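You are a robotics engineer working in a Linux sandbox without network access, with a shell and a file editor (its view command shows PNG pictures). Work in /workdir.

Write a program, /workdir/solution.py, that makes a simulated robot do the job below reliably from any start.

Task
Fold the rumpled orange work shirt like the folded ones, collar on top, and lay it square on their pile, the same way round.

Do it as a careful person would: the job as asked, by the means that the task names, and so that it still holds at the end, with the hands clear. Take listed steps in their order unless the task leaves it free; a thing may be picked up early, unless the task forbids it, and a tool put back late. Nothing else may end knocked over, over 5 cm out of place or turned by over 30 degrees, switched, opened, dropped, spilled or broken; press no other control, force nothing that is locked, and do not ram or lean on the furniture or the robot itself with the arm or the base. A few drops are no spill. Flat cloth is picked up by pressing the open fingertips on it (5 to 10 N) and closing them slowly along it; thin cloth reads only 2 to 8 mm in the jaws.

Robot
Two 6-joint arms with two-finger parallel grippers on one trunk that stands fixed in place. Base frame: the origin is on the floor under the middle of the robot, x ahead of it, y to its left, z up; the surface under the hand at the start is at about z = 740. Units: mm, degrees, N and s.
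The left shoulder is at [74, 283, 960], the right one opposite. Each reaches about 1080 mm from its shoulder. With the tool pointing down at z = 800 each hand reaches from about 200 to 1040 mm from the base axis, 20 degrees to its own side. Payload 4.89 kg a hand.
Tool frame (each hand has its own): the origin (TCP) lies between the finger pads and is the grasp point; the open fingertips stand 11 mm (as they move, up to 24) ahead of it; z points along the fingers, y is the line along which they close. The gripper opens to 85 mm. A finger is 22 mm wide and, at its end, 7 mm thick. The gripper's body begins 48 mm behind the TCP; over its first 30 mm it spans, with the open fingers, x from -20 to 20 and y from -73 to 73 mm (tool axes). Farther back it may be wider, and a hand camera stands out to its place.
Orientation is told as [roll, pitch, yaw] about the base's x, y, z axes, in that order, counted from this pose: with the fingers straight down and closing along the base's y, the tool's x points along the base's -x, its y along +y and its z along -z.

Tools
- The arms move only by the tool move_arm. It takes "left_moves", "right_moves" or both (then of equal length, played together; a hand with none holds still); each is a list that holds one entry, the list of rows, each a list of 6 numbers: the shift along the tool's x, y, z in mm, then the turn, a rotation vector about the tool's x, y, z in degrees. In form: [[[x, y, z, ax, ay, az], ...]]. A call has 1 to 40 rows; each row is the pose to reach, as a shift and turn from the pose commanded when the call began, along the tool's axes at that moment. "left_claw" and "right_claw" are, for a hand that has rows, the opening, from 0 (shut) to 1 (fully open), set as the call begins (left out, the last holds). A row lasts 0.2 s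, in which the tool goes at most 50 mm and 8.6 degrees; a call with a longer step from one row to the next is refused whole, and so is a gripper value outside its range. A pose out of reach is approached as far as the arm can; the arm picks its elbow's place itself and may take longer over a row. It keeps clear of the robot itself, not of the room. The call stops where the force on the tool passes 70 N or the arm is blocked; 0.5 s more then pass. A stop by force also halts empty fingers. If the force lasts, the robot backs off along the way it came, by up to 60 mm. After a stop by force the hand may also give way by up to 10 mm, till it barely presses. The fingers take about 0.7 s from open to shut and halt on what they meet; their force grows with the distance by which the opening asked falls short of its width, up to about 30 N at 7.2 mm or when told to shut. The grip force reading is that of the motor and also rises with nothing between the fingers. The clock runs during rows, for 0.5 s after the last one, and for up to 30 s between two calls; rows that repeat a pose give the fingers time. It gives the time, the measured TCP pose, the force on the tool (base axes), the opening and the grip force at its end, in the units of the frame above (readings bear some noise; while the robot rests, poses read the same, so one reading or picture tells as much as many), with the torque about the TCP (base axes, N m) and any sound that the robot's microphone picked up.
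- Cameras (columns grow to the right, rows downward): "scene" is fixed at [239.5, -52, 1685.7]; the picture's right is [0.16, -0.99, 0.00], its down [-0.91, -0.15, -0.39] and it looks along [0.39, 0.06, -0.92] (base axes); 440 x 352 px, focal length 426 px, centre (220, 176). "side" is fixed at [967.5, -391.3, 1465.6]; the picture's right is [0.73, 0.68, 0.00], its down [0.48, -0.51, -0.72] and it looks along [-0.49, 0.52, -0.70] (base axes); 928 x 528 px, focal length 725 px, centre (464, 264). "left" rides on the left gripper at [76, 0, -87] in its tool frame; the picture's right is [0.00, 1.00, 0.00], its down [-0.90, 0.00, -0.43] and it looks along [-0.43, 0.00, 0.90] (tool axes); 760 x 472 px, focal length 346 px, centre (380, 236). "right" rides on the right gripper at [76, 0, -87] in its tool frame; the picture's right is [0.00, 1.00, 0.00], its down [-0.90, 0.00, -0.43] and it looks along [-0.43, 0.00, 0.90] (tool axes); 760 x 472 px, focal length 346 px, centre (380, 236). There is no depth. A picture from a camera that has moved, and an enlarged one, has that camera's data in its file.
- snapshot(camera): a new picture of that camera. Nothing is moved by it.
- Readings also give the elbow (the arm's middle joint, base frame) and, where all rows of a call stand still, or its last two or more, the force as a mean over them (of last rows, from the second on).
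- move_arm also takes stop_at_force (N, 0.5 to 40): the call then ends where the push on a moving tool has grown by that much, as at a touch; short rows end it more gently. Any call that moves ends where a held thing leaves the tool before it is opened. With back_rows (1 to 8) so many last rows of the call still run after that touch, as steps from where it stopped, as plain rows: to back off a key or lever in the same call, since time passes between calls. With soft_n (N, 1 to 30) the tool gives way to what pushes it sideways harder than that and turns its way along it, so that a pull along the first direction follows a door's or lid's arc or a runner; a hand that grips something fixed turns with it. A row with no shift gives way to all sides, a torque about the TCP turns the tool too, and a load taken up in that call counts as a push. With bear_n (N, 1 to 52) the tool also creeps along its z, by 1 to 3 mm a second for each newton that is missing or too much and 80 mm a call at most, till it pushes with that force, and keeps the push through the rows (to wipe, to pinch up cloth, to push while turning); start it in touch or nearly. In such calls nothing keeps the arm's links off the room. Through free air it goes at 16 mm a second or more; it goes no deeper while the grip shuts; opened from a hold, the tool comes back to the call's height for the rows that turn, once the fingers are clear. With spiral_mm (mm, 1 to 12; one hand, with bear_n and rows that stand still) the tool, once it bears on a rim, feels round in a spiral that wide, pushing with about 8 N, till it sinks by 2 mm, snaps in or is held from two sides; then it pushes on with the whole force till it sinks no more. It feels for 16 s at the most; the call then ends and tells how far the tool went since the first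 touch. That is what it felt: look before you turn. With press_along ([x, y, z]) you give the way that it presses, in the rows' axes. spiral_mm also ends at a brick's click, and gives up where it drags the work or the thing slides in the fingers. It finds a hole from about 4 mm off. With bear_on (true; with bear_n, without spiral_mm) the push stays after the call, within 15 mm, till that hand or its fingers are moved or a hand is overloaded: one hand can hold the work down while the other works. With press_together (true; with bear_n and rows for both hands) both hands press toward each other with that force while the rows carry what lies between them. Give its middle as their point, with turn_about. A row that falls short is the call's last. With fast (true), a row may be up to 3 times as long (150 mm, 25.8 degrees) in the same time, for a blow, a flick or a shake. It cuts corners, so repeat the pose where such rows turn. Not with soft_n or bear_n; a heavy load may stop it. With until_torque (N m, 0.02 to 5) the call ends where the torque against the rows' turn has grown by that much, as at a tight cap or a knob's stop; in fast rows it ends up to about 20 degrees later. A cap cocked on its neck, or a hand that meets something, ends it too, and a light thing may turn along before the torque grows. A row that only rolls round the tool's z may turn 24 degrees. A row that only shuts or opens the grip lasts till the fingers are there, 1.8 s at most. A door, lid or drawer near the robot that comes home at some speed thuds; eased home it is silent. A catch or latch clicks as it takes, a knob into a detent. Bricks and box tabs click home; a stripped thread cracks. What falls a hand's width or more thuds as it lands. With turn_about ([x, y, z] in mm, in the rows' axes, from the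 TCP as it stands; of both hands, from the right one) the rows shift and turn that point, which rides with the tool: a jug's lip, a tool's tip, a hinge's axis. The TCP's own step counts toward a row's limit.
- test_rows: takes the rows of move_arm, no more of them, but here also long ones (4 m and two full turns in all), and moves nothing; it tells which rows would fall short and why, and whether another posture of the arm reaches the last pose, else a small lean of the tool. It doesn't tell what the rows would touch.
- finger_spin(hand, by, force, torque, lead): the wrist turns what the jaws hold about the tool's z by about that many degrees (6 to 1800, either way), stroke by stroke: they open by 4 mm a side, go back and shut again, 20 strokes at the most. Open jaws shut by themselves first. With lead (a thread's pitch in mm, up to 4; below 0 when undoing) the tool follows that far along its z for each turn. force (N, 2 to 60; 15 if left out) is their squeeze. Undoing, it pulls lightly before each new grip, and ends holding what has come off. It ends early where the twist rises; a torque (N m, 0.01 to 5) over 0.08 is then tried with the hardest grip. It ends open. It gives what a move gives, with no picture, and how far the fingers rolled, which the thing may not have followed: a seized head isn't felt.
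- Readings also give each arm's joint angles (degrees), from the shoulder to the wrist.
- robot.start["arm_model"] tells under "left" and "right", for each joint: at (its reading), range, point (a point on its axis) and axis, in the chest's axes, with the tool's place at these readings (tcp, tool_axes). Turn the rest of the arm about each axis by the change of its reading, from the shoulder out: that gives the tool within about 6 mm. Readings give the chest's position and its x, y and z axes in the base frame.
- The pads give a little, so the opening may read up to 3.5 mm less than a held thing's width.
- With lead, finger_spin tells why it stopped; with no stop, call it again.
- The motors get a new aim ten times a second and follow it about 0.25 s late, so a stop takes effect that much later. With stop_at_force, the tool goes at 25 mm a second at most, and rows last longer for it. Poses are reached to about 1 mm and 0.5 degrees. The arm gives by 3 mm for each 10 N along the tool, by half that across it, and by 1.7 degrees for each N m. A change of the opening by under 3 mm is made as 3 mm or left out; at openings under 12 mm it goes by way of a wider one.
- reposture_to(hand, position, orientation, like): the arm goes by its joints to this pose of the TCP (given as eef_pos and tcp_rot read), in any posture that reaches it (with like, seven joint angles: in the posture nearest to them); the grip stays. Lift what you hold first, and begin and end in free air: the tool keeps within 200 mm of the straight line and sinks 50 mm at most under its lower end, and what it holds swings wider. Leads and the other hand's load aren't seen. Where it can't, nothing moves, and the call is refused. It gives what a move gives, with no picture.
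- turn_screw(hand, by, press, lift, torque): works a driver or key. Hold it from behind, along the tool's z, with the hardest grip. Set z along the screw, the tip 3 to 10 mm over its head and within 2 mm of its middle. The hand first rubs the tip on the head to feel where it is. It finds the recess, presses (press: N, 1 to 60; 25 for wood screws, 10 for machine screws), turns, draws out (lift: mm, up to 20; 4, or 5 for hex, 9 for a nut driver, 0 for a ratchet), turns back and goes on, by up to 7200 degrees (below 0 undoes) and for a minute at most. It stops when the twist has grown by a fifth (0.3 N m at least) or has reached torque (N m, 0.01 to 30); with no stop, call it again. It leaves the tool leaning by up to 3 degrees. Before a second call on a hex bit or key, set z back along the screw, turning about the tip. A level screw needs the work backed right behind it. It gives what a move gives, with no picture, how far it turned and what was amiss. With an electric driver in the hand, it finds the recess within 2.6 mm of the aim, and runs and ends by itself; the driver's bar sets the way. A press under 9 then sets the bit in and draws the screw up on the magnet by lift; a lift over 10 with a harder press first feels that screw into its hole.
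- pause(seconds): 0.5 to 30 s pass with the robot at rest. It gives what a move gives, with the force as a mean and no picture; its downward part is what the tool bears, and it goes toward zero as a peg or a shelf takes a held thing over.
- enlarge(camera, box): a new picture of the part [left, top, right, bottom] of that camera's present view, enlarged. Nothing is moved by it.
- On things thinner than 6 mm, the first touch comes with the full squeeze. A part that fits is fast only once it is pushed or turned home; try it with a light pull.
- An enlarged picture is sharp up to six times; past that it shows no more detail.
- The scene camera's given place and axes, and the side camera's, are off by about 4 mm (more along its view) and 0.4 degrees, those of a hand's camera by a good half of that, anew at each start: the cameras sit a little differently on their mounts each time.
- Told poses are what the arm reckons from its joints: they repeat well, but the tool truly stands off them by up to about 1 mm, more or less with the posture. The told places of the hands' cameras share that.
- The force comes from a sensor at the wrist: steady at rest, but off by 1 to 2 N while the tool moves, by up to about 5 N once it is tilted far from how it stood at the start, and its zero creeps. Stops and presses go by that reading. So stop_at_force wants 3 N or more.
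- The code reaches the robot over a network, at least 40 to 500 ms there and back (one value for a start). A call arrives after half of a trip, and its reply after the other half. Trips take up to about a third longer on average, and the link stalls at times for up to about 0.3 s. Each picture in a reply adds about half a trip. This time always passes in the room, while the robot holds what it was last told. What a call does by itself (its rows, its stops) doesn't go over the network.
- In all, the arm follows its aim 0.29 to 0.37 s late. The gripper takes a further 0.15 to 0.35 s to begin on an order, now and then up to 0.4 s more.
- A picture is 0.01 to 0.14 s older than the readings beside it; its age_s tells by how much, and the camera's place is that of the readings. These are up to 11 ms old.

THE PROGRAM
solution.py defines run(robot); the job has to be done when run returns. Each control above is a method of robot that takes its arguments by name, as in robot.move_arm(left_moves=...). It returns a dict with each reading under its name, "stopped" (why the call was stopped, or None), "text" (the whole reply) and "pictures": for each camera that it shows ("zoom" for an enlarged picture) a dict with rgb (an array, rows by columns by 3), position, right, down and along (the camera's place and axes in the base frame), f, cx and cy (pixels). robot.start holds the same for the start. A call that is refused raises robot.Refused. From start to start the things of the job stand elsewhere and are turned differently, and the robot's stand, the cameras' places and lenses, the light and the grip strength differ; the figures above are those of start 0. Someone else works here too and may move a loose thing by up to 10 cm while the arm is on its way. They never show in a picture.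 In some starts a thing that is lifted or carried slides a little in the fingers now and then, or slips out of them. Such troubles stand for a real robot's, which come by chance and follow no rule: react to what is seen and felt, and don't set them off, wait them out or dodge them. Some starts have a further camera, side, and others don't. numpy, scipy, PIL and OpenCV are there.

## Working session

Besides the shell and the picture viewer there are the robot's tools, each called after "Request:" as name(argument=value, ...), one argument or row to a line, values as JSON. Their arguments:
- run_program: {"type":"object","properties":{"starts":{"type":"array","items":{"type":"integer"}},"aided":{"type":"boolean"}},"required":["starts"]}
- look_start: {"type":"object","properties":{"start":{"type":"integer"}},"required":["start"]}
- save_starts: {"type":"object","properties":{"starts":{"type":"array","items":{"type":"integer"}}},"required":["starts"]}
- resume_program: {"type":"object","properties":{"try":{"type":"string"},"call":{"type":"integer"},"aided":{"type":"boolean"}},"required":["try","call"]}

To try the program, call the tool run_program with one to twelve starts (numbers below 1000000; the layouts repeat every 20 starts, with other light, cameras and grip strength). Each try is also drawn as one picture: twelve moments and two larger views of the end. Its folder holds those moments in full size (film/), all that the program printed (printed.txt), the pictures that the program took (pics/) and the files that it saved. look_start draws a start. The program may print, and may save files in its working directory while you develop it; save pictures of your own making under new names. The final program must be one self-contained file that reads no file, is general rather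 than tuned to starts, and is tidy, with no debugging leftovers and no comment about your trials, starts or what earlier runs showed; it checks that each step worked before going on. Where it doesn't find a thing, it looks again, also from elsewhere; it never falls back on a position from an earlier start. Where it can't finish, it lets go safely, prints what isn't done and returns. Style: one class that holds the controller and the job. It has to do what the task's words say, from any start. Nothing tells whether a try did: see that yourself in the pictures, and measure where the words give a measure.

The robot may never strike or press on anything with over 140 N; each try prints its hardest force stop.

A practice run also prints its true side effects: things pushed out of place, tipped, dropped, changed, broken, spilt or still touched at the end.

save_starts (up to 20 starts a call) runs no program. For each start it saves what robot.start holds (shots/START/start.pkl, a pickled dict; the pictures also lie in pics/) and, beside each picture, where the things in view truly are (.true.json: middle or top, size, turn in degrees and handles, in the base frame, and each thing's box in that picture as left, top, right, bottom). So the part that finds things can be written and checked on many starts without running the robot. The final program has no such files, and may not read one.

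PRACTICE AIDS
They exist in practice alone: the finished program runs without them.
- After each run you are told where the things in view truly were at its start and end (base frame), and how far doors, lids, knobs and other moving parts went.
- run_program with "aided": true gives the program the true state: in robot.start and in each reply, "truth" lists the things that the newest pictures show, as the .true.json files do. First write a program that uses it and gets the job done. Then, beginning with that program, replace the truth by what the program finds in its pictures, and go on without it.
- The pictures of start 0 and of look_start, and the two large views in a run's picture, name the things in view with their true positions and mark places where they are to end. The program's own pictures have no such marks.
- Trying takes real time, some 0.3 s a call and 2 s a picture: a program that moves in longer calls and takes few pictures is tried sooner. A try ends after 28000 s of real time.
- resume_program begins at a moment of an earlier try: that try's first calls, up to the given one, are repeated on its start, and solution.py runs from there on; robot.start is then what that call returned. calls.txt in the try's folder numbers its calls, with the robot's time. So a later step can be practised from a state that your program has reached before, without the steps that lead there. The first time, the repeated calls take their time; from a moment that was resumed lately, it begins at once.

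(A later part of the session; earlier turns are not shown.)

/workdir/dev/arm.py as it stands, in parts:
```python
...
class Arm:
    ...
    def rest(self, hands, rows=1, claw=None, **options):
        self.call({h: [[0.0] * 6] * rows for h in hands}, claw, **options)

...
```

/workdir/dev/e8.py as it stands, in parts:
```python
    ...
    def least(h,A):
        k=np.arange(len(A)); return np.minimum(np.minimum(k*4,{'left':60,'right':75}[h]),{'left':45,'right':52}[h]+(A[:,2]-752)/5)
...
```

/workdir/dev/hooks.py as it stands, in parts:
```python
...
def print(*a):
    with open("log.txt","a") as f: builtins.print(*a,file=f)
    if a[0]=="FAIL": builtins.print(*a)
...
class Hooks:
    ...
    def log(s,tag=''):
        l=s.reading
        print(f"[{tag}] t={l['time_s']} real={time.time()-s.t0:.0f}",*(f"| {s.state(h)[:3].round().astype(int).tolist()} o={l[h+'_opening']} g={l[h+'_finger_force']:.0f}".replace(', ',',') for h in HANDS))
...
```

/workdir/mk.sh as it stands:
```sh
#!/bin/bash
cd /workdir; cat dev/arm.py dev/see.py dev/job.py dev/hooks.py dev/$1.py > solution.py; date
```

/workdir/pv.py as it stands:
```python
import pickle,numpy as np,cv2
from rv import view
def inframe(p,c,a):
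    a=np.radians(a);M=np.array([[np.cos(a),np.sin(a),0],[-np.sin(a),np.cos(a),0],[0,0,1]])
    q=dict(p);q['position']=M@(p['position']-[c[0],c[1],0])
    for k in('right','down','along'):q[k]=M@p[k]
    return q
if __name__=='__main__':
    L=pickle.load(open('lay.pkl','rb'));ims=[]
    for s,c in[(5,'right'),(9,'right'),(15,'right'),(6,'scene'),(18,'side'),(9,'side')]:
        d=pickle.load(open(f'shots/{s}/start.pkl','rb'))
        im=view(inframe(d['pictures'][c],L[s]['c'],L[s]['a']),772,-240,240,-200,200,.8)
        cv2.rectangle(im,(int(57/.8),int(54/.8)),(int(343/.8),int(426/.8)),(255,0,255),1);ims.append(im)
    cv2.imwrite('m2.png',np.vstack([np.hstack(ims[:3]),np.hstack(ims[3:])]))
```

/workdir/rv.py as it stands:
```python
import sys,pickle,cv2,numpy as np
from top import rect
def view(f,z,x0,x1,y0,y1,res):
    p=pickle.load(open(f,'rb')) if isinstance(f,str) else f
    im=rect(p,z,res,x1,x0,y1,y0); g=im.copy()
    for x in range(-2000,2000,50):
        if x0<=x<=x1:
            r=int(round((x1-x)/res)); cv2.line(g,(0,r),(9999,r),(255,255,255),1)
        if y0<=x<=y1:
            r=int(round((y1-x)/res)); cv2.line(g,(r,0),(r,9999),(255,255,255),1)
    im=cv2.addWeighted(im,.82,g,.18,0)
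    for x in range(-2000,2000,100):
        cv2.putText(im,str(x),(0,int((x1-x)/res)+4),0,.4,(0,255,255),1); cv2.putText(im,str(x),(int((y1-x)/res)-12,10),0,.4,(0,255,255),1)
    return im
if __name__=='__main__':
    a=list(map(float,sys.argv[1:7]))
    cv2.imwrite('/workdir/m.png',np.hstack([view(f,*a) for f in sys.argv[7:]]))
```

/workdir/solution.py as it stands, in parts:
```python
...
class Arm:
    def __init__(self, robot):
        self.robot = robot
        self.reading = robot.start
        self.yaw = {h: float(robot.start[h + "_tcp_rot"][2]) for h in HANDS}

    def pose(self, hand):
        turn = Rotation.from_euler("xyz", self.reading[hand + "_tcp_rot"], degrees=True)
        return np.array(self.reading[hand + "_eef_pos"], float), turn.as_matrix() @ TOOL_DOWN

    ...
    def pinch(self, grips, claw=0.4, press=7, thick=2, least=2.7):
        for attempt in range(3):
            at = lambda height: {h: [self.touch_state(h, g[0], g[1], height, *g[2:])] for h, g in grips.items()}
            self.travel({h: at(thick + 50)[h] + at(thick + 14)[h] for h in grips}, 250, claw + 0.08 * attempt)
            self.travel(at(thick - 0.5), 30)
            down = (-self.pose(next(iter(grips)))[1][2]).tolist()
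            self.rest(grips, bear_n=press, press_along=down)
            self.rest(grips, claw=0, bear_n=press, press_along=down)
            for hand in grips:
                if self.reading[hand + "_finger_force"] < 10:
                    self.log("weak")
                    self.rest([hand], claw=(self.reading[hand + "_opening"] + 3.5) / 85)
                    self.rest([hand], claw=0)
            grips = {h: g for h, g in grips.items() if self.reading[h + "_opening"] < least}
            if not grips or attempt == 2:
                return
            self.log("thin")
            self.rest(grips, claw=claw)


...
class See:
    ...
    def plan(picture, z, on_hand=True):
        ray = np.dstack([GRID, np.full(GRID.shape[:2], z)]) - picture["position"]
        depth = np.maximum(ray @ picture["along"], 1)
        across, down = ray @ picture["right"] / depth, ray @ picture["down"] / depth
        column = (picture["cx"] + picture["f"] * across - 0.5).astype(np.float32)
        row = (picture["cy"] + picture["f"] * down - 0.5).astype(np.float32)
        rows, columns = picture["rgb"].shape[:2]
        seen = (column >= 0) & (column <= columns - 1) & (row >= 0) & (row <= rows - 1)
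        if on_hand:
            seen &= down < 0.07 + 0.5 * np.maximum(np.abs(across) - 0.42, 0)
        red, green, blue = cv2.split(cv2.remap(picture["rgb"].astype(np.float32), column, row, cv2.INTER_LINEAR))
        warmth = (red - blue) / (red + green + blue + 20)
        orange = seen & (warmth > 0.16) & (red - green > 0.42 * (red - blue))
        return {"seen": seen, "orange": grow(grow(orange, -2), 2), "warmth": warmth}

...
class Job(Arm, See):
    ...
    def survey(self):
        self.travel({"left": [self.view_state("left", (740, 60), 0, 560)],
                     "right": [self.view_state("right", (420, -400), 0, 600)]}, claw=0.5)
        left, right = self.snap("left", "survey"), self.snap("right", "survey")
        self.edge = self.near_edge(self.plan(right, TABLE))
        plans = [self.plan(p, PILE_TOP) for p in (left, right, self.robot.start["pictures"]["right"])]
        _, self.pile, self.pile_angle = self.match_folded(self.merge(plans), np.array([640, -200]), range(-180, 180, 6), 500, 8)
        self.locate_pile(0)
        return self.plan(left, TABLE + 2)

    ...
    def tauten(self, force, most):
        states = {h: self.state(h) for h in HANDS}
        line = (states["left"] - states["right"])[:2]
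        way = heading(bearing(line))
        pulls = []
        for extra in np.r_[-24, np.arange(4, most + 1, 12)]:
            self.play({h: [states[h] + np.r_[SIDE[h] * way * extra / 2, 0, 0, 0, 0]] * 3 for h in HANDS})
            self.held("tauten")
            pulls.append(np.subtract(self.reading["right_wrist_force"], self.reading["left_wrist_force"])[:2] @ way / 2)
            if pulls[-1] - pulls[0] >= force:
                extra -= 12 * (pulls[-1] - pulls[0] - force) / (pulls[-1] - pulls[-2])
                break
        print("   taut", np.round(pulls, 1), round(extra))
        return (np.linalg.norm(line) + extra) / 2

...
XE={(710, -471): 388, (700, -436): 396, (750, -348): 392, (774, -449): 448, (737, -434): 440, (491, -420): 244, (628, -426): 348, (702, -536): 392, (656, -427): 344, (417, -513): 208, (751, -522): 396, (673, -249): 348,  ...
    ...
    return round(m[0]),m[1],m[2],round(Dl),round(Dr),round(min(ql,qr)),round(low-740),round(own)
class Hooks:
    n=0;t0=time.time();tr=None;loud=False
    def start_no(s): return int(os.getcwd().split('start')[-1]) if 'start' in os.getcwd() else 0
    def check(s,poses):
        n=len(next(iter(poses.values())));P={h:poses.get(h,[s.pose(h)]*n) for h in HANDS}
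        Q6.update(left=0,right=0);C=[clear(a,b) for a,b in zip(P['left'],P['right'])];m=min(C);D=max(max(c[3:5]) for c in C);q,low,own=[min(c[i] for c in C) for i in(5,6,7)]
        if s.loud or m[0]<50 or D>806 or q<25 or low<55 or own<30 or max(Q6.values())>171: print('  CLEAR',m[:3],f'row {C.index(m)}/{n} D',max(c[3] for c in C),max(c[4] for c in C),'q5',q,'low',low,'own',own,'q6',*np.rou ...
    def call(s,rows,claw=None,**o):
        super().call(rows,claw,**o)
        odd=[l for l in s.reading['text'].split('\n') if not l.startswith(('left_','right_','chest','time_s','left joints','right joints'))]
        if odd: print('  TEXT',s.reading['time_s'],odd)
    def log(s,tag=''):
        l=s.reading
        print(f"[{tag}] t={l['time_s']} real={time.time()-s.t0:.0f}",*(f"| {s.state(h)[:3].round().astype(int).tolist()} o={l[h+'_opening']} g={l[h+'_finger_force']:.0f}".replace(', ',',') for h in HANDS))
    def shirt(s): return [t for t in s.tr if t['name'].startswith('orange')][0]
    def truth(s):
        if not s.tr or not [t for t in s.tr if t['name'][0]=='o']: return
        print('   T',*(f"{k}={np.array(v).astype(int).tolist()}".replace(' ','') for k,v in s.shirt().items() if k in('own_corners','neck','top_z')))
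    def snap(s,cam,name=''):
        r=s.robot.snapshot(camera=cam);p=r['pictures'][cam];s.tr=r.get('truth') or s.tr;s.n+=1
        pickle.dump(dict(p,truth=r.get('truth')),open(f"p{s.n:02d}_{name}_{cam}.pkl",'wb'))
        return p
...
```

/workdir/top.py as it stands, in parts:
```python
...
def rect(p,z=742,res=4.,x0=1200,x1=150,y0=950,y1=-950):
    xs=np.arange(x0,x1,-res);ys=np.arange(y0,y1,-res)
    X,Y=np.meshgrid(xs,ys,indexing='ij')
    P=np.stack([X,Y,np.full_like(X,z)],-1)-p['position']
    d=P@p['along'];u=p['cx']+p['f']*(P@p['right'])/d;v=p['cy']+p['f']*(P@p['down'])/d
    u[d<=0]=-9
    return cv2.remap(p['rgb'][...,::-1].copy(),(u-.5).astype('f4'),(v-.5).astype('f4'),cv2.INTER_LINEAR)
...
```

```bash
cd /workdir && python3 all.py - flat,strip,end 2 320; cat > lg.py <<'E'
import glob,sys,os,re
N=sys.argv[1] if len(sys.argv)>1 else sorted(os.listdir('runs'))[-1][:3]
for d in sorted(glob.glob(f'runs/{N}_*'),key=lambda d:int(d.split('start')[1])):
    o=[]
    for l in open(d+'/log.txt'):
        m=re.match(r'\[(pinch\d|thin|over)\]',l)
        if m: o.append(m[1].replace('pinch','p')+':'+','.join(a+'/'+b for a,b in re.findall(r'o=(\S+) g=(\S+)',l)))
        if l.startswith(('   front','FAIL','  TEXT','  !')): o.append(l.strip()[:70])
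    print(d.split('start')[1],*o)
E
python3 lg.py
```

```text
2 thin:2.4/36,3.6/36 p1:3.6/12,3.6/36 p2:6.4/20,4.4/11 p3:6.4/23,5.2/36 front 50 lean 53 over:6.0/21,5.2/36
3 p1:4.1/40,3.5/13 p2:4.9/40,4.1/40 p3:7.3/13,8.1/21 front 26 lean 71 over:6.5/10,6.8/17
7 p1:4.5/25,3.1/37 p2:3.8/37,3.5/37 thin:6.3/24,3.8/10 p3:6.3/24,7.3/16 front 44 lean 71 over:5.9/22,6.3/13
9 thin:2.0/32,3.2/35 p1:3.5/35,3.2/35 p2:4.9/35,3.5/24 p3:6.7/14,7.2/16 front 50 lean 32 over:6.4/14,6.4/13
10 thin:2.3/38,3.6/38 p1:3.6/12,3.6/38 p2:5.0/38,4.0/38 p3:4.3/38,5.0/38 front -18 lean 71 over:4.3/38,4.3/38
19 thin:4.0/26,2.3/43 p1:3.1/43,3.1/43 p2:6.3/26,3.6/43 p3:6.1/32,7.6/13 front 32 lean 71 over:5.7/31,6.7/12
23 p1:4.0/34,3.6/21 p2:6.8/28,4.3/34 p3:4.3/34,6.8/23 front 28 lean 71 over:4.0/34,6.0/21
24 thin:2.3/41,3.2/31 p1:3.2/41,3.2/31 p2:6.4/15,3.6/41 p3:5.2/30,6.4/26 front 50 lean 58 over:4.8/28,5.2/41
25 p1:4.5/34,3.8/8 p2:6.4/21,3.8/33 p3:6.4/20,6.4/17 front 50 lean 24 over:6.1/20,4.8/34
27 p1:4.4/20,5.5/4 p2:5.3/29,3.5/30 p3:5.9/30,6.4/25 front 48 lean 71 over:5.5/30,5.9/24
30 thin:2.5/17,3.2/20 p1:3.5/20,3.2/20 p2:4.5/28,4.5/27 p3:6.5/22,6.5/19 front -6 lean 71 over:6.0/20,6.0/18
39 p1:4.4/24,4.0/15 p2:6.4/5,3.6/24 TEXT 75.6 ['stopped in row 3 (left hand): the held thing left the tool FAIL lost tauten
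```

View /workdir/m.png

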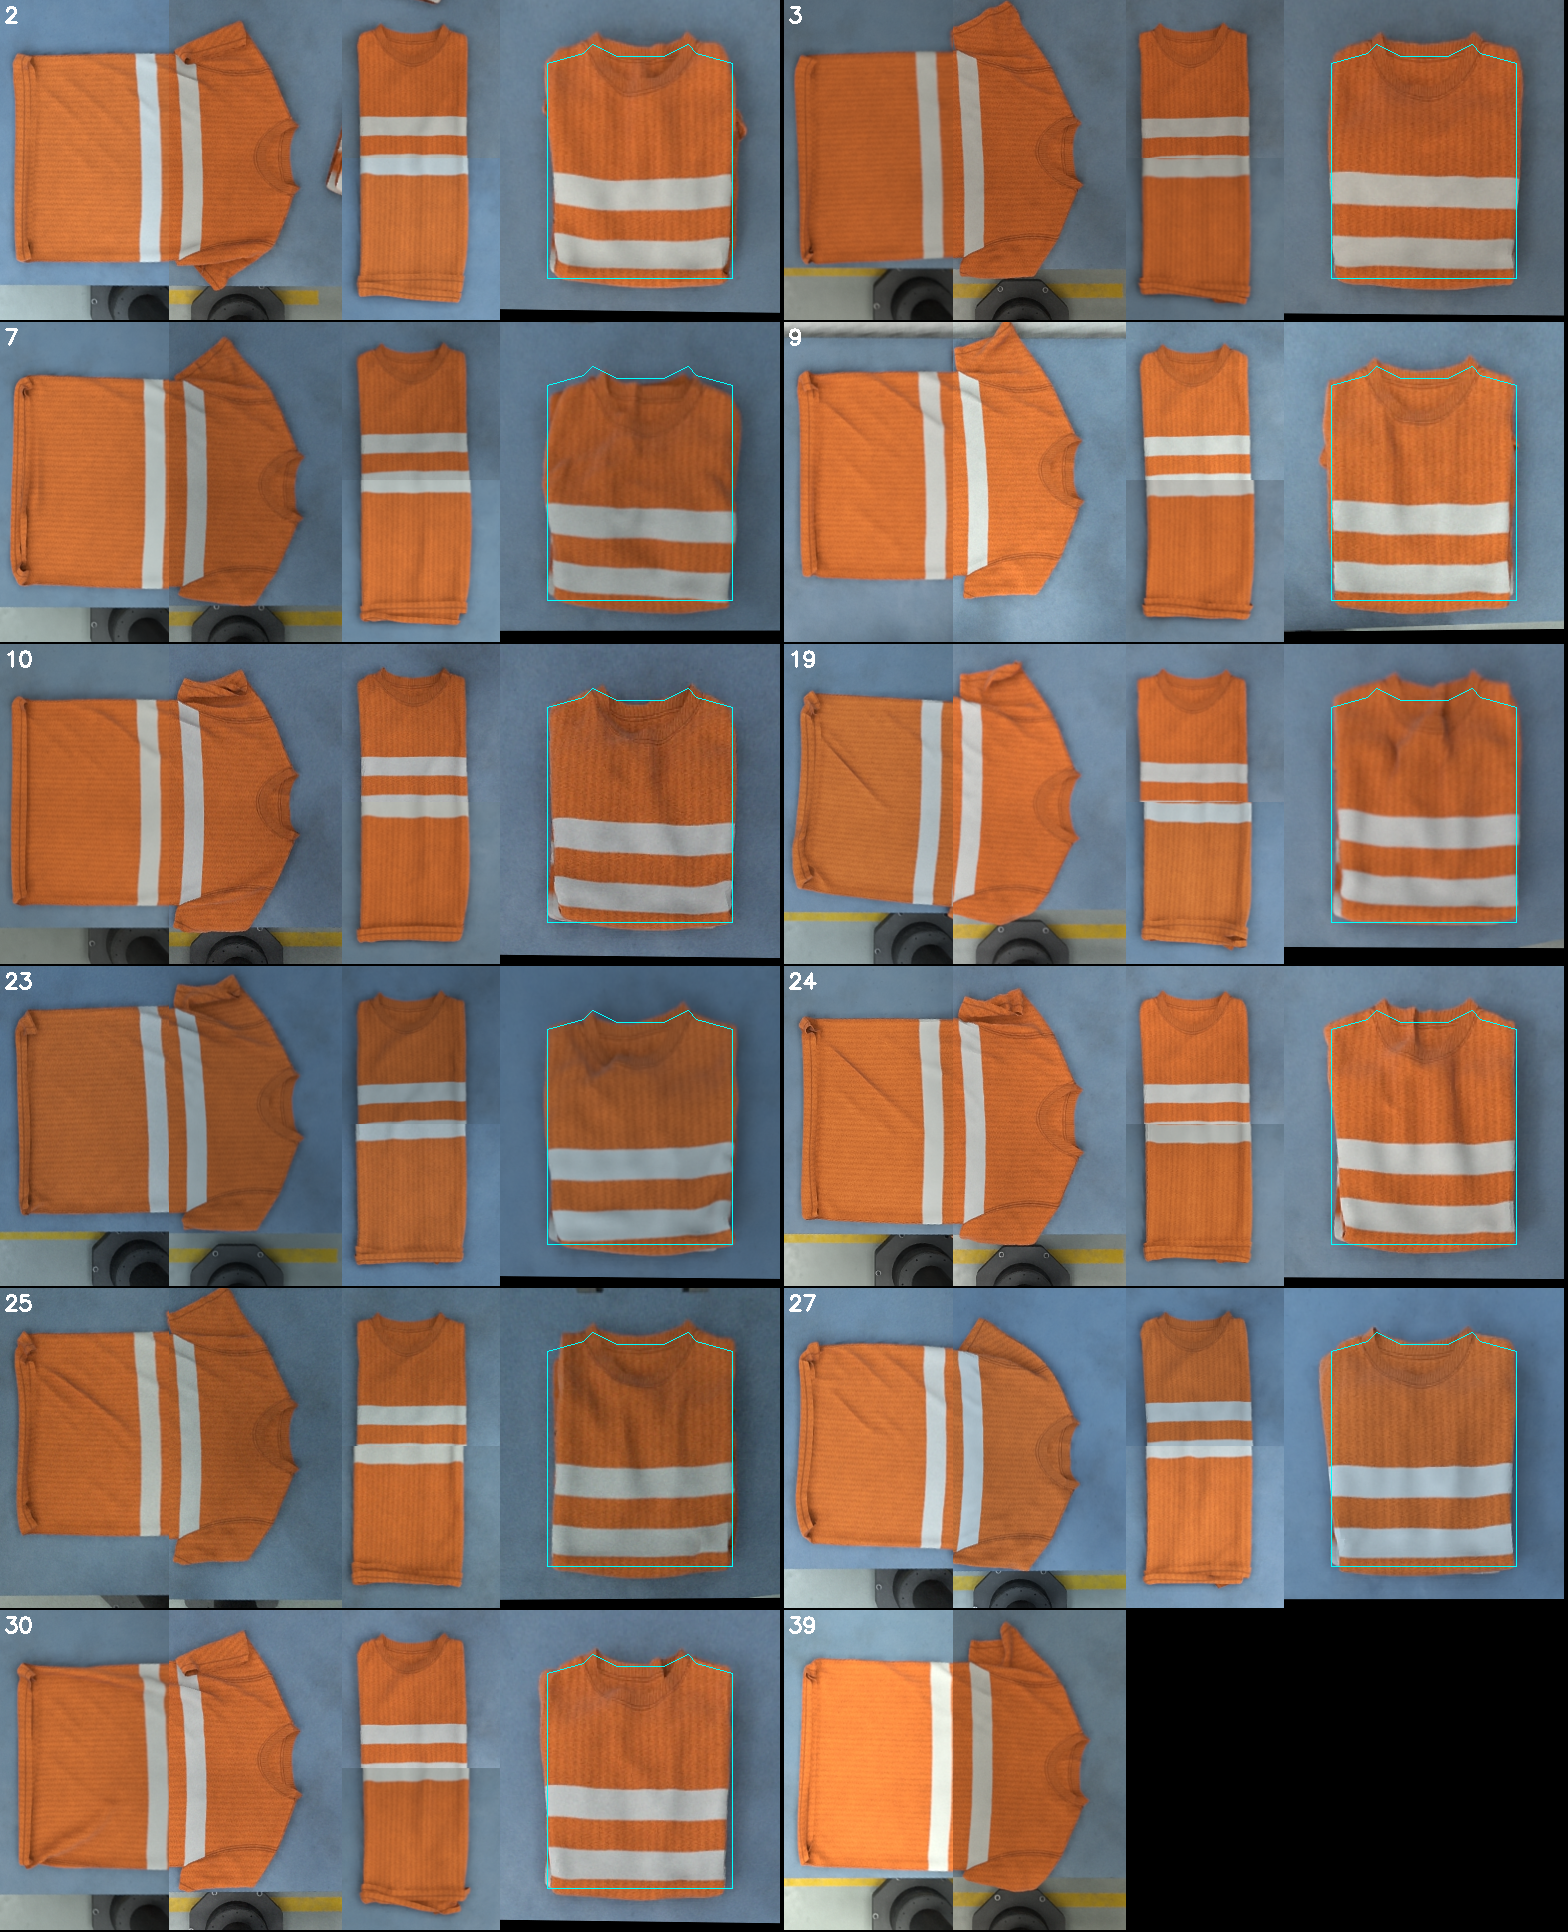

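```bash
cd /workdir && python3 - <<'E'
import json,pickle,glob,numpy as np,cv2
from top import rect
from pv import inframe
for n in (0,2,7):
    j=json.load(open(f'shots/{n}/pics/000_scene.true.json'))
    for t in j['things']:
        if t['name'][0]=='f': print(n,{k:v for k,v in t.items() if k!='box'})
print([k for k in j])
L=pickle.load(open('lay.pkl','rb'));ims=[]
for n in (3,2):
    row=[]
    for tag,z in(('p03_pile',772),('*_end',790)):
        p=pickle.load(open(glob.glob(f'runs/016_start{n}/{tag}_right.pkl')[0],'rb'))
        im=rect(inframe(p,L[n]['c'],L[n]['a']),z,.75,225,-225,180,-180)
        cv2.rectangle(im,(int(37/.75),int(39/.75)),(int(323/.75),int(411/.75)),(255,255,0),1);row.append(im)
    ims.append(np.hstack(row))
cv2.imwrite('m.png',np.hstack(ims))
E
```

```text
0 {'name': 'folded work shirt', 'centre': [710.0, -471.0, 769.0], 'size': [286.0, 372.0, 20.0], 'yaw': -97.0, 'tilt': 0, 'foot_top_z': [760.0, 779.0]}
0 {'name': 'folded work shirt', 'centre': [715.0, -471.0, 749.0], 'size': [286.0, 372.0, 20.0], 'yaw': -99.0, 'tilt': 0, 'foot_top_z': [736.0, 762.0]}
2 {'name': 'folded work shirt', 'centre': [750.0, -348.0, 769.0], 'size': [286.0, 372.0, 20.0], 'yaw': -104.0, 'tilt': 0, 'foot_top_z': [760.0, 779.0]}
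2 {'name': 'folded work shirt', 'centre': [753.0, -340.0, 749.0], 'size': [286.0, 372.0, 20.0], 'yaw': -107.0, 'tilt': 0, 'foot_top_z': [736.0, 762.0]}
7 {'name': 'folded work shirt', 'centre': [702.0, -536.0, 769.0], 'size': [286.0, 372.0, 20.0], 'yaw': -78.0, 'tilt': 0, 'foot_top_z': [760.0, 779.0]}
7 {'name': 'folded work shirt', 'centre': [704.0, -526.0, 749.0], 'size': [286.0, 372.0, 20.0], 'yaw': -81.0, 'tilt': 0, 'foot_top_z': [736.0, 762.0]}
['time_s', 'things']
```

View /workdir/m.png

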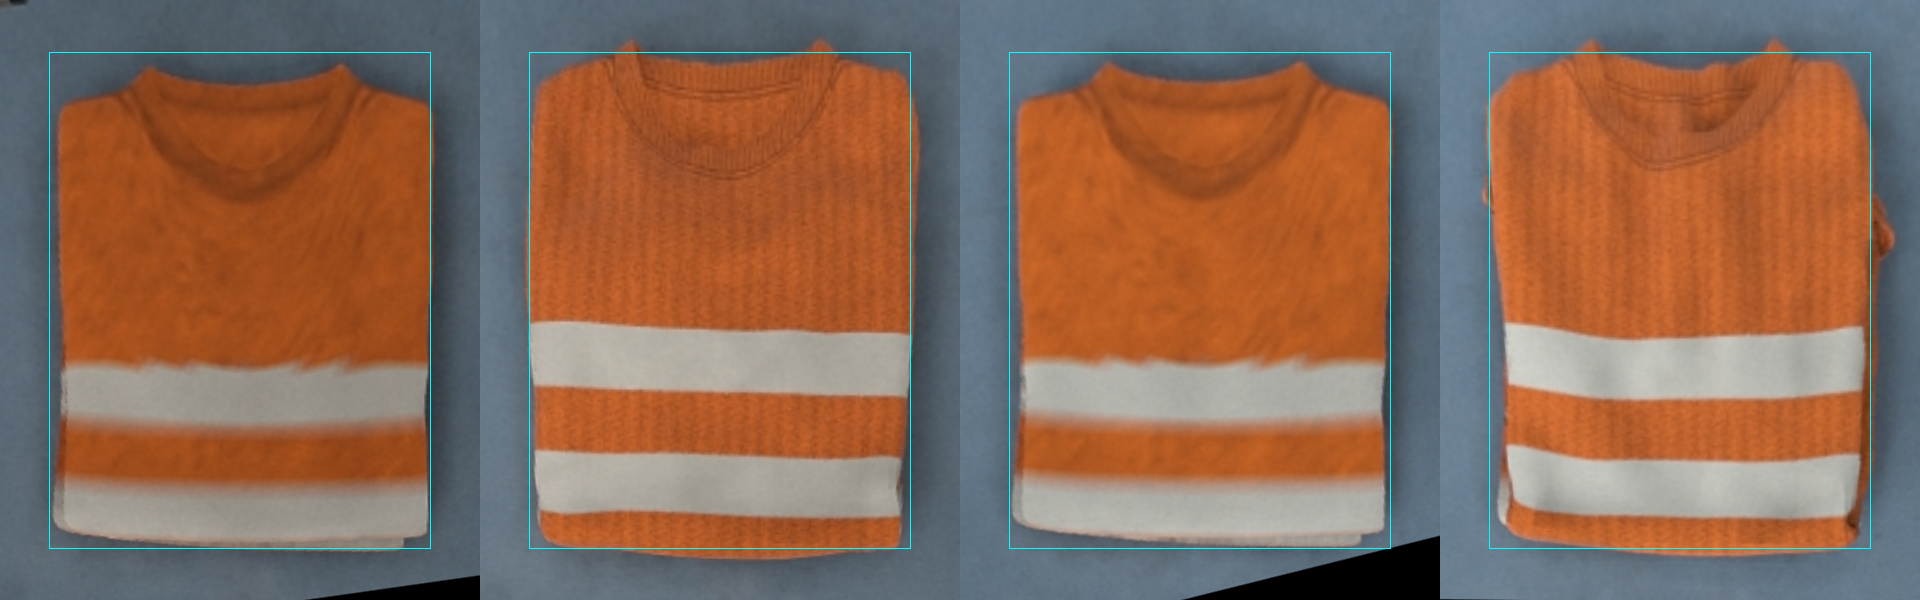

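```bash
cd /workdir && tail -18 runs/016_start39/calls.txt | tr '\n' ';'; tail -7 runs/016_start39/log.txt | cut -c1-150; cat > dev/g2.py <<'E'
class X(Hooks,Job):
  def job(c):
    def go(mm,rows=1):
        t=c.reading['time_s'];c.rest(['left'],rows,claw=mm/85);r=c.reading
        return f"{mm:.1f}->{r['left_opening']}/{r['left_finger_force']:.0f}({r['time_s']-t:.1f})"
    c.rest(['left']);builtins.print(c.reading['left_opening'],c.reading['left_finger_force'])
    builtins.print(go(0,8),go(3.2),go(0))
    for seq in([16,0],[6.4,0],[16,0],[8,0],[16,0],[10,0],[10,0],[16,0],[12,0],[12,0],[16,6,0],[16,9,5,0]):
        builtins.print(*[go(m) for m in seq])
def run(robot):
    X(robot).job()
E
./mk.sh g2
```

```text
21 36.4 s move_arm;22 41.2 s move_arm;23 42.8 s move_arm;24 46.5 s move_arm;25 46.6 s snapshot;26 46.7 s snapshot;27 50.0 s move_arm;28 51.3 s move_arm;29 52.2 s move_arm;30 58.0 s move_arm;31 60.5 s move_arm;32 66.3 s move_arm;33 69.1 s move_arm;34 70.5 s move_arm;35 71.8 s move_arm;36 73.1 s move_arm;37 74.5 s move_arm;38 75.6 s move_arm;[laid1] t=41.2 real=512 | [912,513,751] o=2.8 g=24 | [470,519,762] o=3.6 g=14
   flat [710. 537.] -92.3 aside 4.0 misfit 1.8 len 628 w [476. 476. 468.]
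   T top_z=769 own_corners=[[900,495,753],[498,511,748],[450,20,741],[1012,41,745]] neck=[690,-110,742]
[weak] t=58.0 real=629 | [837,514,745] o=6.0 g=9 | [818,-76,744] o=3.6 g=24
[pinch2] t=66.3 real=716 | [836,514,746] o=6.4 g=5 | [818,-76,744] o=3.6 g=24
  TEXT 75.6 ['stopped in row 3 (left hand): the held thing left the tool; the commanded pose is now the measured one']
FAIL lost tauten
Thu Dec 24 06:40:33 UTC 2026
```

Request:
resume_program(
  try="016_start39",
  call=32,
)

```text
start 39: the program ran to its end; ended at 133 s after 31 calls; force stops 0; side effects: work shirt is still touched; picture: runs/017_start39/film.png
truly, at the start (base frame, mm): orange work shirt middle [671.0, -3.0, 759.0], its own corners (two of the hem, then the upper outer ends) [[960.0, 244.0, 742.0], [901.0, -243.0, 742.0], [606.0, -152.0, 741.0], [483.0, 175.0, 741.0]], the middle of its top edge [524.0, -146.0, 747.0], 52% lying open; folded work shirt middle [693.0, -502.0, 769.0], turned -101.0 degrees; folded work shirt middle [697.0, -498.0, 749.0], turned -103.0 degrees
truly, at the end (base frame, mm): orange work shirt middle [703.0, 194.0, 744.0], its own corners (two of the hem, then the upper outer ends) [[913.0, 489.0, 748.0], [512.0, 514.0, 748.0], [451.0, 23.0, 741.0], [1008.0, 24.0, 745.0]], the middle of its top edge [703.0, -110.0, 742.0], 88% lying open; folded work shirt middle [697.0, -498.0, 749.0], turned -103.0 degrees; folded work shirt middle [693.0, -502.0, 769.0], turned -101.0 degrees
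6.4 4.6
0.0->6.4/4(2.3) 3.2->5.6/9(2.0) 0.0->4.8/24(1.2)
16.0->15.6/0(1.1) 0.0->4.8/23(1.9)
6.4->6.8/3(1.6) 0.0->6.8/2(5.7)
16.0->15.6/0(1.3) 0.0->4.8/23(1.8)
8.0->8.0/1(1.6) 0.0->4.8/21(1.3)
16.0->15.6/0(1.3) 0.0->6.0/7(5.8)
10.0->10.0/0(1.3) 0.0->4.8/24(1.7)
10.0->9.6/0(1.3) 0.0->4.8/24(1.4)
16.0->15.6/0(1.3) 0.0->6.4/3(5.7)
12.0->11.2/0(1.2) 0.0->4.8/24(1.9)
12.0->11.6/0(1.3) 0.0->4.8/24(1.7)
16.0->15.6/0(1.4) 6.0->6.4/3(1.3) 0.0->6.4/3(5.7)
16.0->15.6/0(1.3) 9.0->6.4/4(1.3) 5.0->6.4/4(0.9) 0.0->6.4/4(5.8)
```

```bash
cd /workdir && mkdir -p old && cp -r dev old/ && cat > main.py <<'E'
"""Fold the rumpled work shirt and lay it on the pile of folded ones.

The shirt is handled three times, always with both hands:
1. It is lifted by the hem corners and swung out face up across the table, collar to the right.
2. It is lifted along one side fold and let down in a loop, which tucks both sides under.
3. The strip is lifted along its half fold and swung out over the pile, collar on top.

A hand's state is [x, y, z, yaw, lean_x, lean_y]: the place of the shut fingertips, the turn about
the fingers, and the degrees by which they point toward +x and +y instead of straight down.
A plan is a picture redrawn as seen from above: a dict of arrays over GRID.
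"""
import cv2
import numpy as np
from scipy.spatial.distance import cdist
from scipy.spatial.transform import Rotation

HANDS = ("left", "right")
SIDE = {"left": 1, "right": -1}
ARM_BASE = {"left": np.array([60.0, 420.0, 960.0]), "right": np.array([60.0, -420.0, 960.0])}
UPPER_ARM, FOREARM, WRIST_OFFSET, WRIST_LINK, HAND_LENGTH = 425, 392, 134, 100, 266
LONGEST_STRETCH = 795
TOOL_DOWN = np.diag([-1.0, 1.0, -1.0])
TIP = 23.5
ROW = 0.2

TABLE = 740.0
PILE_TOP = 779.0
HEM_WIDTH = 490.0
# Outline of a folded shirt: along it (toward the collar) and across it.
FOLDED = np.array([(-178, -139), (145, -139), (160, -85), (174, -72), (156, -35),
                   (156, 35), (174, 72), (160, 85), (145, 139), (-178, 139)], float)
# Row by row, the hands' way that swings the halved strip forward: along the pile, height over it.
SWING = [(-100, 410), (-10, 400), (-145, 390), (-205, 362), (-132, 365), (-3, 320), (-12, 415),
         (-3, 280), (-3, 148), (-42, 100), (-82, 62)]

CELL = 2.0
GRID = np.stack(np.meshgrid(np.arange(60, 1260, CELL), np.arange(-900, 960, CELL), indexing="ij"), axis=-1)


def heading(degrees):
    return np.array([np.cos(np.radians(degrees)), np.sin(np.radians(degrees))])


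def bearing(vector):
    return np.degrees(np.arctan2(vector[1], vector[0]))


def frame(degrees):
    return np.array([heading(degrees), heading(degrees + 90)])


def grow(mask, radius):
    """Widens a mask by radius (mm), or narrows it where that is negative."""
    if radius < 0:
        return ~grow(~mask, -radius)
    return cv2.distanceTransform((~mask).astype(np.uint8), cv2.DIST_L2, 5) <= radius / CELL


def read(layer, points):
    index = np.rint((points - GRID[0, 0]) / CELL).astype(int)
    return layer[np.clip(index[..., 0], 0, layer.shape[0] - 1), np.clip(index[..., 1], 0, layer.shape[1] - 1)]


def outline(mask, tolerance):
    contours = cv2.findContours(mask.astype(np.uint8), cv2.RETR_EXTERNAL, cv2.CHAIN_APPROX_NONE)[0]
    if not contours:
        raise RuntimeError("the shirt is not in view")
    vertices = cv2.approxPolyDP(max(contours, key=len), tolerance / CELL, True)[:, 0]
    return GRID[vertices[:, 1], vertices[:, 0]]


def extent(points, places):
    """The lowest and the highest second coordinate of the points at each given first coordinate."""
    cuts = [points[np.abs(points[:, 0] - place) <= CELL, 1] for place in places]
    return np.array([(cut.min(), cut.max()) if len(cut) else (np.nan, np.nan) for cut in cuts]).T


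def fit_line(x, y):
    """Slope and offset; NaN where most of y is missing."""
    known = ~np.isnan(y)
    return np.polyfit(x[known], y[known], 1) if known.mean() > 0.5 else (np.nan, np.nan)


class ShirtFolder:
    def __init__(self, robot):
        self.robot = robot
        self.reading = robot.start
        self.yaw = {hand: float(robot.start[hand + "_tcp_rot"][2]) for hand in HANDS}
        self.pile = self.pile_angle = None
        self.table_edge = self.table_tint = None
        self.spread_x = self.collar_y = None

    # ---- Arm geometry

    @staticmethod
    def tool_axes(yaw, lean):
        tilt = Rotation.from_rotvec([lean[1], -lean[0], 0], degrees=True)
        return (tilt * Rotation.from_euler("z", yaw, degrees=True)).as_matrix() @ TOOL_DOWN

    def pose(self, hand):
        turn = Rotation.from_euler("xyz", self.reading[hand + "_tcp_rot"], degrees=True)
        return np.array(self.reading[hand + "_eef_pos"], float), turn.as_matrix() @ TOOL_DOWN

    def state(self, hand):
        tcp, axes = self.pose(hand)
        fingers = axes[:, 2]
        lean = heading(bearing(fingers)) * np.degrees(np.arccos(np.clip(-fingers[2], -1, 1)))
        yaw = bearing(-(self.tool_axes(0, lean) @ TOOL_DOWN).T @ axes[:, 0])
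        yaw = self.yaw[hand] + (yaw - self.yaw[hand] + 180) % 360 - 180
        return np.r_[tcp + TIP * fingers, yaw, lean]

    @staticmethod
    def wrist(hand, tip, fingers):
        """For each direction of the fingers: the three wrist joints from the arm's base, and the arm's normal."""
        last = tip - HAND_LENGTH * fingers - ARM_BASE[hand]
        offset = WRIST_OFFSET * SIDE[hand]
        pan = np.arctan2(last[:, 1], last[:, 0]) + np.arcsin(np.clip(offset / np.hypot(*last[:, :2].T), -1, 1))
        normal = np.c_[-np.sin(pan), np.cos(pan), 0 * pan]
        link = np.cross(fingers, normal)
        middle = last - WRIST_LINK * link / np.linalg.norm(link, axis=1, keepdims=True)
        return middle + offset * normal, middle, last, normal

    def stretch(self, hand, tip, leans):
        """For each lean: how far the upper arm and the forearm have to reach together."""
        leans = np.radians(np.atleast_2d(leans))
        tilt = np.linalg.norm(leans, axis=1, keepdims=True)
        fingers = np.c_[leans * np.sinc(tilt / np.pi), -np.cos(tilt)]
        return np.linalg.norm(self.wrist(hand, tip, fingers)[0], axis=1)

    def within_reach(self, hand, states):
        """The states with as much outward lean added as they need, eased in and out along the way."""
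        states = np.array(states, float)
        outward = np.array([heading(bearing(state[:3] - ARM_BASE[hand])) for state in states])
        needed = []
        for state, way in zip(states, outward):
            stretch = self.stretch(hand, state[:3], state[4:] + np.arange(95)[:, None] * way)
            needed.append(np.argmax(stretch <= max(LONGEST_STRETCH, stretch.min() + 5)))
        index = np.arange(len(states))
        states[:, 4:] += (needed - 7 * np.abs(index[:, None] - index)).max(axis=1)[:, None] * outward
        return states

    def arm_spheres(self, hand, tcp, axes):
        """Rows of [x, y, z, radius] that cover the arm."""
        first, middle, last, normal = (v[0] for v in self.wrist(hand, tcp + TIP * axes[:, 2], axes[None, :, 2]))
        span = np.linalg.norm(first)
        bend = np.arccos(np.clip((UPPER_ARM ** 2 + span ** 2 - FOREARM ** 2) / (2 * UPPER_ARM * span), -1, 1))
        elbow = Rotation.from_rotvec(-bend * normal).apply(first * UPPER_ARM / span)
        aside = -138 * SIDE[hand] * normal
        palm, camera, pads = tcp - ARM_BASE[hand] + np.array([[0, 0, -80], [76, 0, -87], [0, 0, 5]]) @ axes.T
        links = [(aside, elbow + aside, 58), (elbow + aside, elbow, 60), (elbow, first, 45), (first, middle, 42),
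                 (middle, last, 42), (last, palm, 42), (palm, camera, 20), (palm, pads, 25)]
        return np.vstack([np.c_[ARM_BASE[hand] + np.linspace(a, b, 12), [radius] * 12] for a, b, radius in links])

    def clearance(self, poses):
        left, right = (self.arm_spheres(hand, *poses.get(hand, self.pose(hand))) for hand in HANDS)
        return (cdist(left[:, :3], right[:, :3]) - left[:, 3:] - right[:, 3]).min()

    def touch_state(self, hand, height, spot, yaw, tilt=0.0):
        """The state with both fingertips this high over spot: it leans only about their closing line."""
        along = heading(yaw)
        tilts = tilt + np.sign(along @ (spot - ARM_BASE[hand][:2])) * np.arange(46)
        stretch = self.stretch(hand, np.r_[spot, TABLE], tilts[:, None] * along)
        tilt = tilts[np.argmax(stretch <= max(LONGEST_STRETCH - 3, stretch.min() + 1))]
        to_pad_middle = 8 * np.clip(tilt / 10, -1, 1) * along
        return np.r_[spot + to_pad_middle, TABLE + height + 11 * abs(np.sin(np.radians(tilt))), yaw, tilt * along]

    def view_state(self, hand, target, yaw, distance):
        """The state from which the hand's camera sees target beside the fingers."""
        outward = heading(bearing(target - ARM_BASE[hand][:2]))
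        for tilt in range(45):
            tip = np.r_[target, TABLE] - self.tool_axes(yaw, tilt * outward) @ [55 - 0.19 * distance, 0, distance]
            if self.stretch(hand, tip, tilt * outward)[0] < LONGEST_STRETCH - 20:
                break
        return np.r_[tip, yaw, tilt * outward]

    # ---- Moving

    def send(self, rows, claw=None, **options):
        for hand, moves in rows.items():
            options[hand + "_moves"] = [moves]
            if claw is not None:
                options[hand + "_claw"] = float(claw)
        self.reading = self.robot.move_arm(**options)
        if self.reading["stopped"]:
            raise RuntimeError(self.reading["stopped"])

    def rest(self, hands, rows=1, claw=None, **options):
        self.send({hand: [[0.0] * 6] * rows for hand in hands}, claw, **options)

    def play(self, tracks, claw=None):
        """Moves each hand through its states, one a row."""
        poses = {}
        for hand, states in tracks.items():
            axes, poses[hand] = self.pose(hand)[1], []
            for state in self.within_reach(hand, states):
                turn = Rotation.from_matrix(axes.T @ self.tool_axes(state[3], state[4:])).as_rotvec()
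                turn /= max(1, np.linalg.norm(turn) / np.radians(20))
                axes = axes @ Rotation.from_rotvec(turn).as_matrix()
                poses[hand].append((state[:3] - TIP * axes[:, 2], axes))
        steps = [dict(zip(poses, step)) for step in zip(*poses.values())]
        if min(map(self.clearance, steps)) < min(10, self.clearance({}) - 2):
            raise RuntimeError("the arms would come too close to each other")
        for first in range(0, len(steps), 40):
            rows = {}
            for hand, track in poses.items():
                tcp, axes = self.pose(hand)
                rows[hand] = [np.r_[axes.T @ (place - tcp),
                                    Rotation.from_matrix(axes.T @ turn).as_rotvec(degrees=True)].tolist()
                              for place, turn in track[first:first + 40]]
            self.send(rows, claw, fast=True)
        self.yaw.update({hand: states[-1][3] for hand, states in tracks.items()})

    def carry(self, keys, claw=None):
        """Moves through keys, each a pair of the seconds that it takes and the state to reach by hand."""
        times = np.cumsum([0] + [seconds for seconds, _ in keys])
        rows = np.arange(ROW, times[-1] + ROW / 2, ROW)
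        ways = {hand: np.array([self.state(hand)] + [states[hand] for _, states in keys]) for hand in keys[0][1]}
        self.play({hand: np.array([np.interp(rows, times, column) for column in way.T]).T
                   for hand, way in ways.items()}, claw)

    def travel(self, *stations, speed=350, claw=None):
        """Moves through stations, each a state by hand, at an even speed."""
        keys, before = [], {hand: self.state(hand) for hand in HANDS}
        for station in stations:
            steps = np.array([np.subtract(station[hand], before[hand]) for hand in station])
            seconds = max(np.linalg.norm(steps[:, :3], axis=1).max() / speed,
                          np.linalg.norm(steps[:, 3:], axis=1).max() / 65)
            keys.append(((seconds // ROW + 1) * ROW, station))
            before = station
        self.carry(keys, claw)

    def shifted(self, x, y, z):
        return {hand: self.state(hand) + [x, y, z, 0, 0, 0] for hand in HANDS}

    # ---- Gripping

    def holding(self):
        return [hand for hand in HANDS if 0.5 < self.reading[hand + "_opening"] < 16]

    def check_grips(self):
        if len(self.holding()) < 2:
            raise RuntimeError("the shirt slipped out of a hand")

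    def squeeze(self, hand):
        """Jaws may halt early on a soft bundle; they are eased and shut again till they press."""
        for _ in range(5):
            opening = self.reading[hand + "_opening"]
            if opening < 0.5 or self.reading[hand + "_finger_force"] > 11:
                return
            self.rest([hand], claw=(opening + 5) / 85)
            self.rest([hand], claw=0)

    def pinch(self, grips, claw, least, height=2):
        """Gathers cloth at grips (spot, yaw and maybe tilt, by hand); anew where the jaws hold less than least."""
        for attempt in range(3):
            above, near, on = ({hand: self.touch_state(hand, height + gap, *grip) for hand, grip in grips.items()}
                               for gap in (50, 14, -0.5))
            self.travel(above, near, speed=250, claw=claw + 0.06 * attempt)
            self.travel(on, speed=30)
            press = {"bear_n": 5.5, "press_along": (-self.pose(next(iter(grips)))[1][2]).tolist()}
            self.rest(grips, **press)
            self.rest(grips, claw=0, **press)
            for hand in grips:
                self.squeeze(hand)
            if not set(grips) <= set(self.holding()):
                raise RuntimeError("a pinch caught no cloth")
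            grips = {hand: grip for hand, grip in grips.items() if self.reading[hand + "_opening"] < least}
            if not grips or attempt == 2:
                return
            self.rest(grips, claw=claw, **press)

    def tauten(self, force, widest):
        """Parts the hands till the cloth between them pulls with force; gives half their distance at that pull."""
        left, right = self.state("left"), self.state("right")
        span = np.linalg.norm((left - right)[:2])
        way = (left - right)[:2] / span
        extra, extras, pulls = -24, [], []
        while True:
            apart = np.r_[way * extra / 2, 0, 0, 0, 0]
            self.play({"left": [left + apart] * 3, "right": [right - apart] * 3})
            self.check_grips()
            forces = np.subtract(self.reading["right_wrist_force"], self.reading["left_wrist_force"])
            extras.append(extra)
            pulls.append(forces[:2] @ way / 2)
            if pulls[-1] >= pulls[0] + force:
                return (span + np.interp(pulls[0] + force, pulls[-2:], extras[-2:])) / 2
            if span + extra >= widest:
                return (span + extra) / 2
            extra += 26 if pulls[-1] < pulls[0] + 0.7 else 12

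    # ---- Seeing

    @staticmethod
    def plan(picture, z):
        """Redraws a hand camera's picture on the level z, leaving out what the fingers may hide."""
        ray = np.dstack([GRID, np.full(GRID.shape[:2], z)]) - picture["position"]
        depth = np.maximum(ray @ picture["along"], 1)
        across, down = ray @ picture["right"] / depth, ray @ picture["down"] / depth
        column = (picture["cx"] + picture["f"] * across - 0.5).astype(np.float32)
        row = (picture["cy"] + picture["f"] * down - 0.5).astype(np.float32)
        rows, columns = picture["rgb"].shape[:2]
        seen = (column >= 0) & (column <= columns - 1) & (row >= 0) & (row <= rows - 1)
        seen &= down < 0.07 + 0.5 * np.maximum(np.abs(across) - 0.42, 0)
        red, green, blue = cv2.split(cv2.remap(picture["rgb"].astype(np.float32), column, row, cv2.INTER_LINEAR))
        warmth = (red - blue) / (red + green + blue + 20)
        orange = seen & (warmth > 0.16) & (red - green > 0.42 * (red - blue))
        return {"seen": seen, "orange": grow(grow(orange, -2), 2), "warmth": warmth}

    @staticmethod
    def merge(plans):
        return {layer: np.any([plan[layer] for plan in plans], axis=0) for layer in ("seen", "orange")}

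    def look(self, hand, z):
        return self.plan(self.photo(hand), z)

    def photo(self, hand):
        return self.robot.snapshot(camera=hand)["pictures"][hand]

    def overview(self, x, y, z):
        """The plan of a shirt that lies across the table about x, y; each camera takes one half."""
        self.travel({hand: self.view_state(hand, (x, y + 185 * SIDE[hand]), -90, 530) for hand in HANDS})
        return self.merge([self.look(hand, z) for hand in HANDS])

    def find_table_edge(self, plan):
        bare = plan["seen"] & ~grow(plan["orange"], 50) & (np.abs(GRID[..., 1]) < 560)
        rows = np.flatnonzero(bare.sum(axis=1) > 20)
        x = GRID[rows, 0, 0]
        tint = np.array([np.median(plan["warmth"][row][bare[row]]) for row in rows])
        self.table_tint = np.median(tint[(x > 500) & (x < 680)])
        self.table_edge = x[(x < 520) & (tint > self.table_tint + 0.04)].max(initial=x[0])

    @staticmethod
    def match_folded(plan, centre, angles, span, step):
        """Score, centre and angle of the best match with a folded shirt's colours within span of centre."""
        def lattice(*halves):
            ticks = [step * np.arange(-(half // step), half // step + 1) for half in halves]
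            return np.stack(np.meshgrid(*ticks, indexing="ij"), axis=-1)

        local, window = lattice(210, 170), lattice(210 + span, 170 + span)
        shape = np.zeros(local.shape[:2], np.uint8)
        cv2.fillPoly(shape, [np.rint((FOLDED - local[0, 0])[:, ::-1] / step).astype(np.int32)], 1)
        stripes = (local[..., 0] <= -132) | (np.abs(local[..., 0] + 70) <= 22)
        pattern = (np.where((shape > 0) & ~stripes, 1, -1) / shape.size).astype(np.float32)
        signs = (2 * plan["orange"] - plan["seen"]).astype(np.float32)
        best = (-np.inf,)
        for angle in angles:
            scores = cv2.matchTemplate(read(signs, centre + window @ frame(angle)), pattern, cv2.TM_CCORR)
            scores = cv2.GaussianBlur(scores, (0, 0), 5 / step)
            if scores.max() > best[0]:
                shift = window[np.unravel_index(scores.argmax(), scores.shape)] - local[0, 0]
                best = (scores.max(), centre + shift @ frame(angle), float(angle))
        return best

    def shirt_mask(self, plan):
        """The largest orange thing beside the pile, with its stripes."""
        local = np.abs((GRID - self.pile) @ frame(self.pile_angle).T)
        orange = plan["orange"] & ~((local[..., 0] < 215) & (local[..., 1] < 160))
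        whole = grow(grow(orange, 32), -32) | orange
        _, labels, stats, _ = cv2.connectedComponentsWithStats(whole.astype(np.uint8))
        if not whole.any():
            raise RuntimeError("the shirt is not in view")
        return labels == 1 + stats[1:, cv2.CC_STAT_AREA].argmax()

    def can_pinch(self, hand, spot, yaw):
        state = self.touch_state(hand, 2, spot, yaw)
        return spot[0] > self.table_edge and self.stretch(hand, state[:3], state[4:])[0] < LONGEST_STRETCH + 15

    def find_hem(self, plan):
        """The hem's corners by the hand that is to take them, the way it faces, and whether the stripes are up."""
        shirt = self.shirt_mask(plan)
        orange = shirt & plan["orange"]
        vertices = outline(shirt, 8)
        best, best_score = None, 0.75
        for left, right in vertices[np.argwhere(np.abs(cdist(vertices, vertices) - HEM_WIDTH + 20) < 60)]:
            facing = bearing((left - right) @ frame(90).T)
            out, side = frame(facing)
            line = np.linspace(right + 20 * side, left - 20 * side, 40)
            flanks = np.linspace(20, 120, 10)[:, None] * out
            inside = np.r_[line - 30 * out, left - 25 * side - flanks, right + 25 * side - flanks]
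            outside = np.r_[line + 35 * out, left + 25 * side - flanks, right - 25 * side - flanks]
            score = read(orange, inside).mean() - read(shirt | ~plan["seen"], outside).mean()
            score -= abs(np.linalg.norm(left - right) - HEM_WIDTH) / 600
            face_up = max(read(shirt & ~orange, line - depth * out).mean() for depth in range(300, 400, 10)) > 0.4
            corners = dict(zip(HANDS, (right, left) if face_up else (left, right)))
            uncrossed = corners["left"][1] > corners["right"][1] - 170
            if score > best_score and uncrossed and all(self.can_pinch(h, corners[h], facing) for h in HANDS):
                best, best_score = (corners, facing, face_up), score
        return best

    def find_corner(self, plan, corner, facing, side):
        """From close by: a hem corner (side 1 is left of the way the hem faces), and the way it faces there."""
        points = GRID[self.shirt_mask(plan) & plan["orange"]]
        for _ in range(2):
            axes = frame(facing) * [[1], [side]]
            local = (points - corner) @ axes.T
            local = local[np.abs(local).max(axis=1) < 110]
            if len(local) < 200:
                raise RuntimeError("a hem corner is no longer where it was")
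            tip = local[local.sum(axis=1).argmax()]
            places = tip[1] - np.arange(10, 70, 4)
            slope, offset = fit_line(places, extent(local[:, ::-1], places)[1])
            seam = np.median(extent(local, tip[0] - np.arange(8, 30, 4))[1])
            corner = corner + np.array([slope * seam + offset, seam]) @ axes
            facing -= side * np.degrees(np.arctan(slope))
            if np.isnan(corner).any() or tip.max() > 100 or not read(plan["seen"], corner + np.array([8, 8]) @ axes):
                raise RuntimeError("a hem corner is no longer where it was")
        return corner, facing

    def find_loose_grips(self, plan):
        """On a shirt whose hem doesn't show: two spots wide apart at its right end, else just one."""
        spots = outline(grow(self.shirt_mask(plan) & (GRID[..., 0] > self.table_edge + 15), -22), 1)
        grips, best_score = {"left": (spots[spots[:, 1].argmax()], -90)}, -np.inf
        usable = {hand: [spot for spot in spots if self.can_pinch(hand, spot, -60)] for hand in HANDS}
        for left in usable["left"]:
            for right in usable["right"]:
                turn = bearing(left - right) - 90
                score = 0.55 * (left[0] - right[0]) - left[1] - right[1]
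                if score > best_score and 230 < np.linalg.norm(left - right) < 470 and -105 < turn < 20:
                    grips, best_score = {"left": (left, turn), "right": (right, turn)}, score
        return grips

    @staticmethod
    def body_axis(mask, first, last):
        """The middle of the hem, the way to the collar (from the sides between first and last) and the mask there."""
        points, angle = GRID[mask], -90
        for _ in range(3):
            local = points @ frame(angle).T
            hem = np.percentile(local[:, 0], 1) - 6
            places = hem + np.linspace(first, last, 30)
            slope, offset = fit_line(places, extent(local, places).mean(axis=0))
            origin = np.array([hem, slope * hem + offset]) @ frame(angle)
            angle += np.degrees(np.arctan(slope))
        return origin, angle, (points - origin) @ frame(angle).T

    @staticmethod
    def find_collar(local):
        """How far aside the collar lies, and by how much its outline differs from a smooth one."""
        places, across = np.arange(-200, 201, CELL), np.arange(-112, 113, CELL)
        top = np.nan_to_num(extent(local[:, ::-1], places)[1])
        smooth = np.interp(across, FOLDED[1:-1, 1], FOLDED[1:-1, 0])
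        fits = []
        for aside in np.arange(-80, 81, CELL):
            gap = np.interp(across + aside, places, top) - smooth
            fits.append((np.std(gap - np.polyval(np.polyfit(across, gap, 1), across)), aside))
        return min(fits)[::-1]

    def find_side_fold(self, plan):
        """The spots at hem and shoulder on the far side fold; None unless the shirt is spread out face up."""
        shirt = self.shirt_mask(plan)
        origin, angle, local = self.body_axis(shirt, 70, 300)
        aside, misfit = self.find_collar(local)
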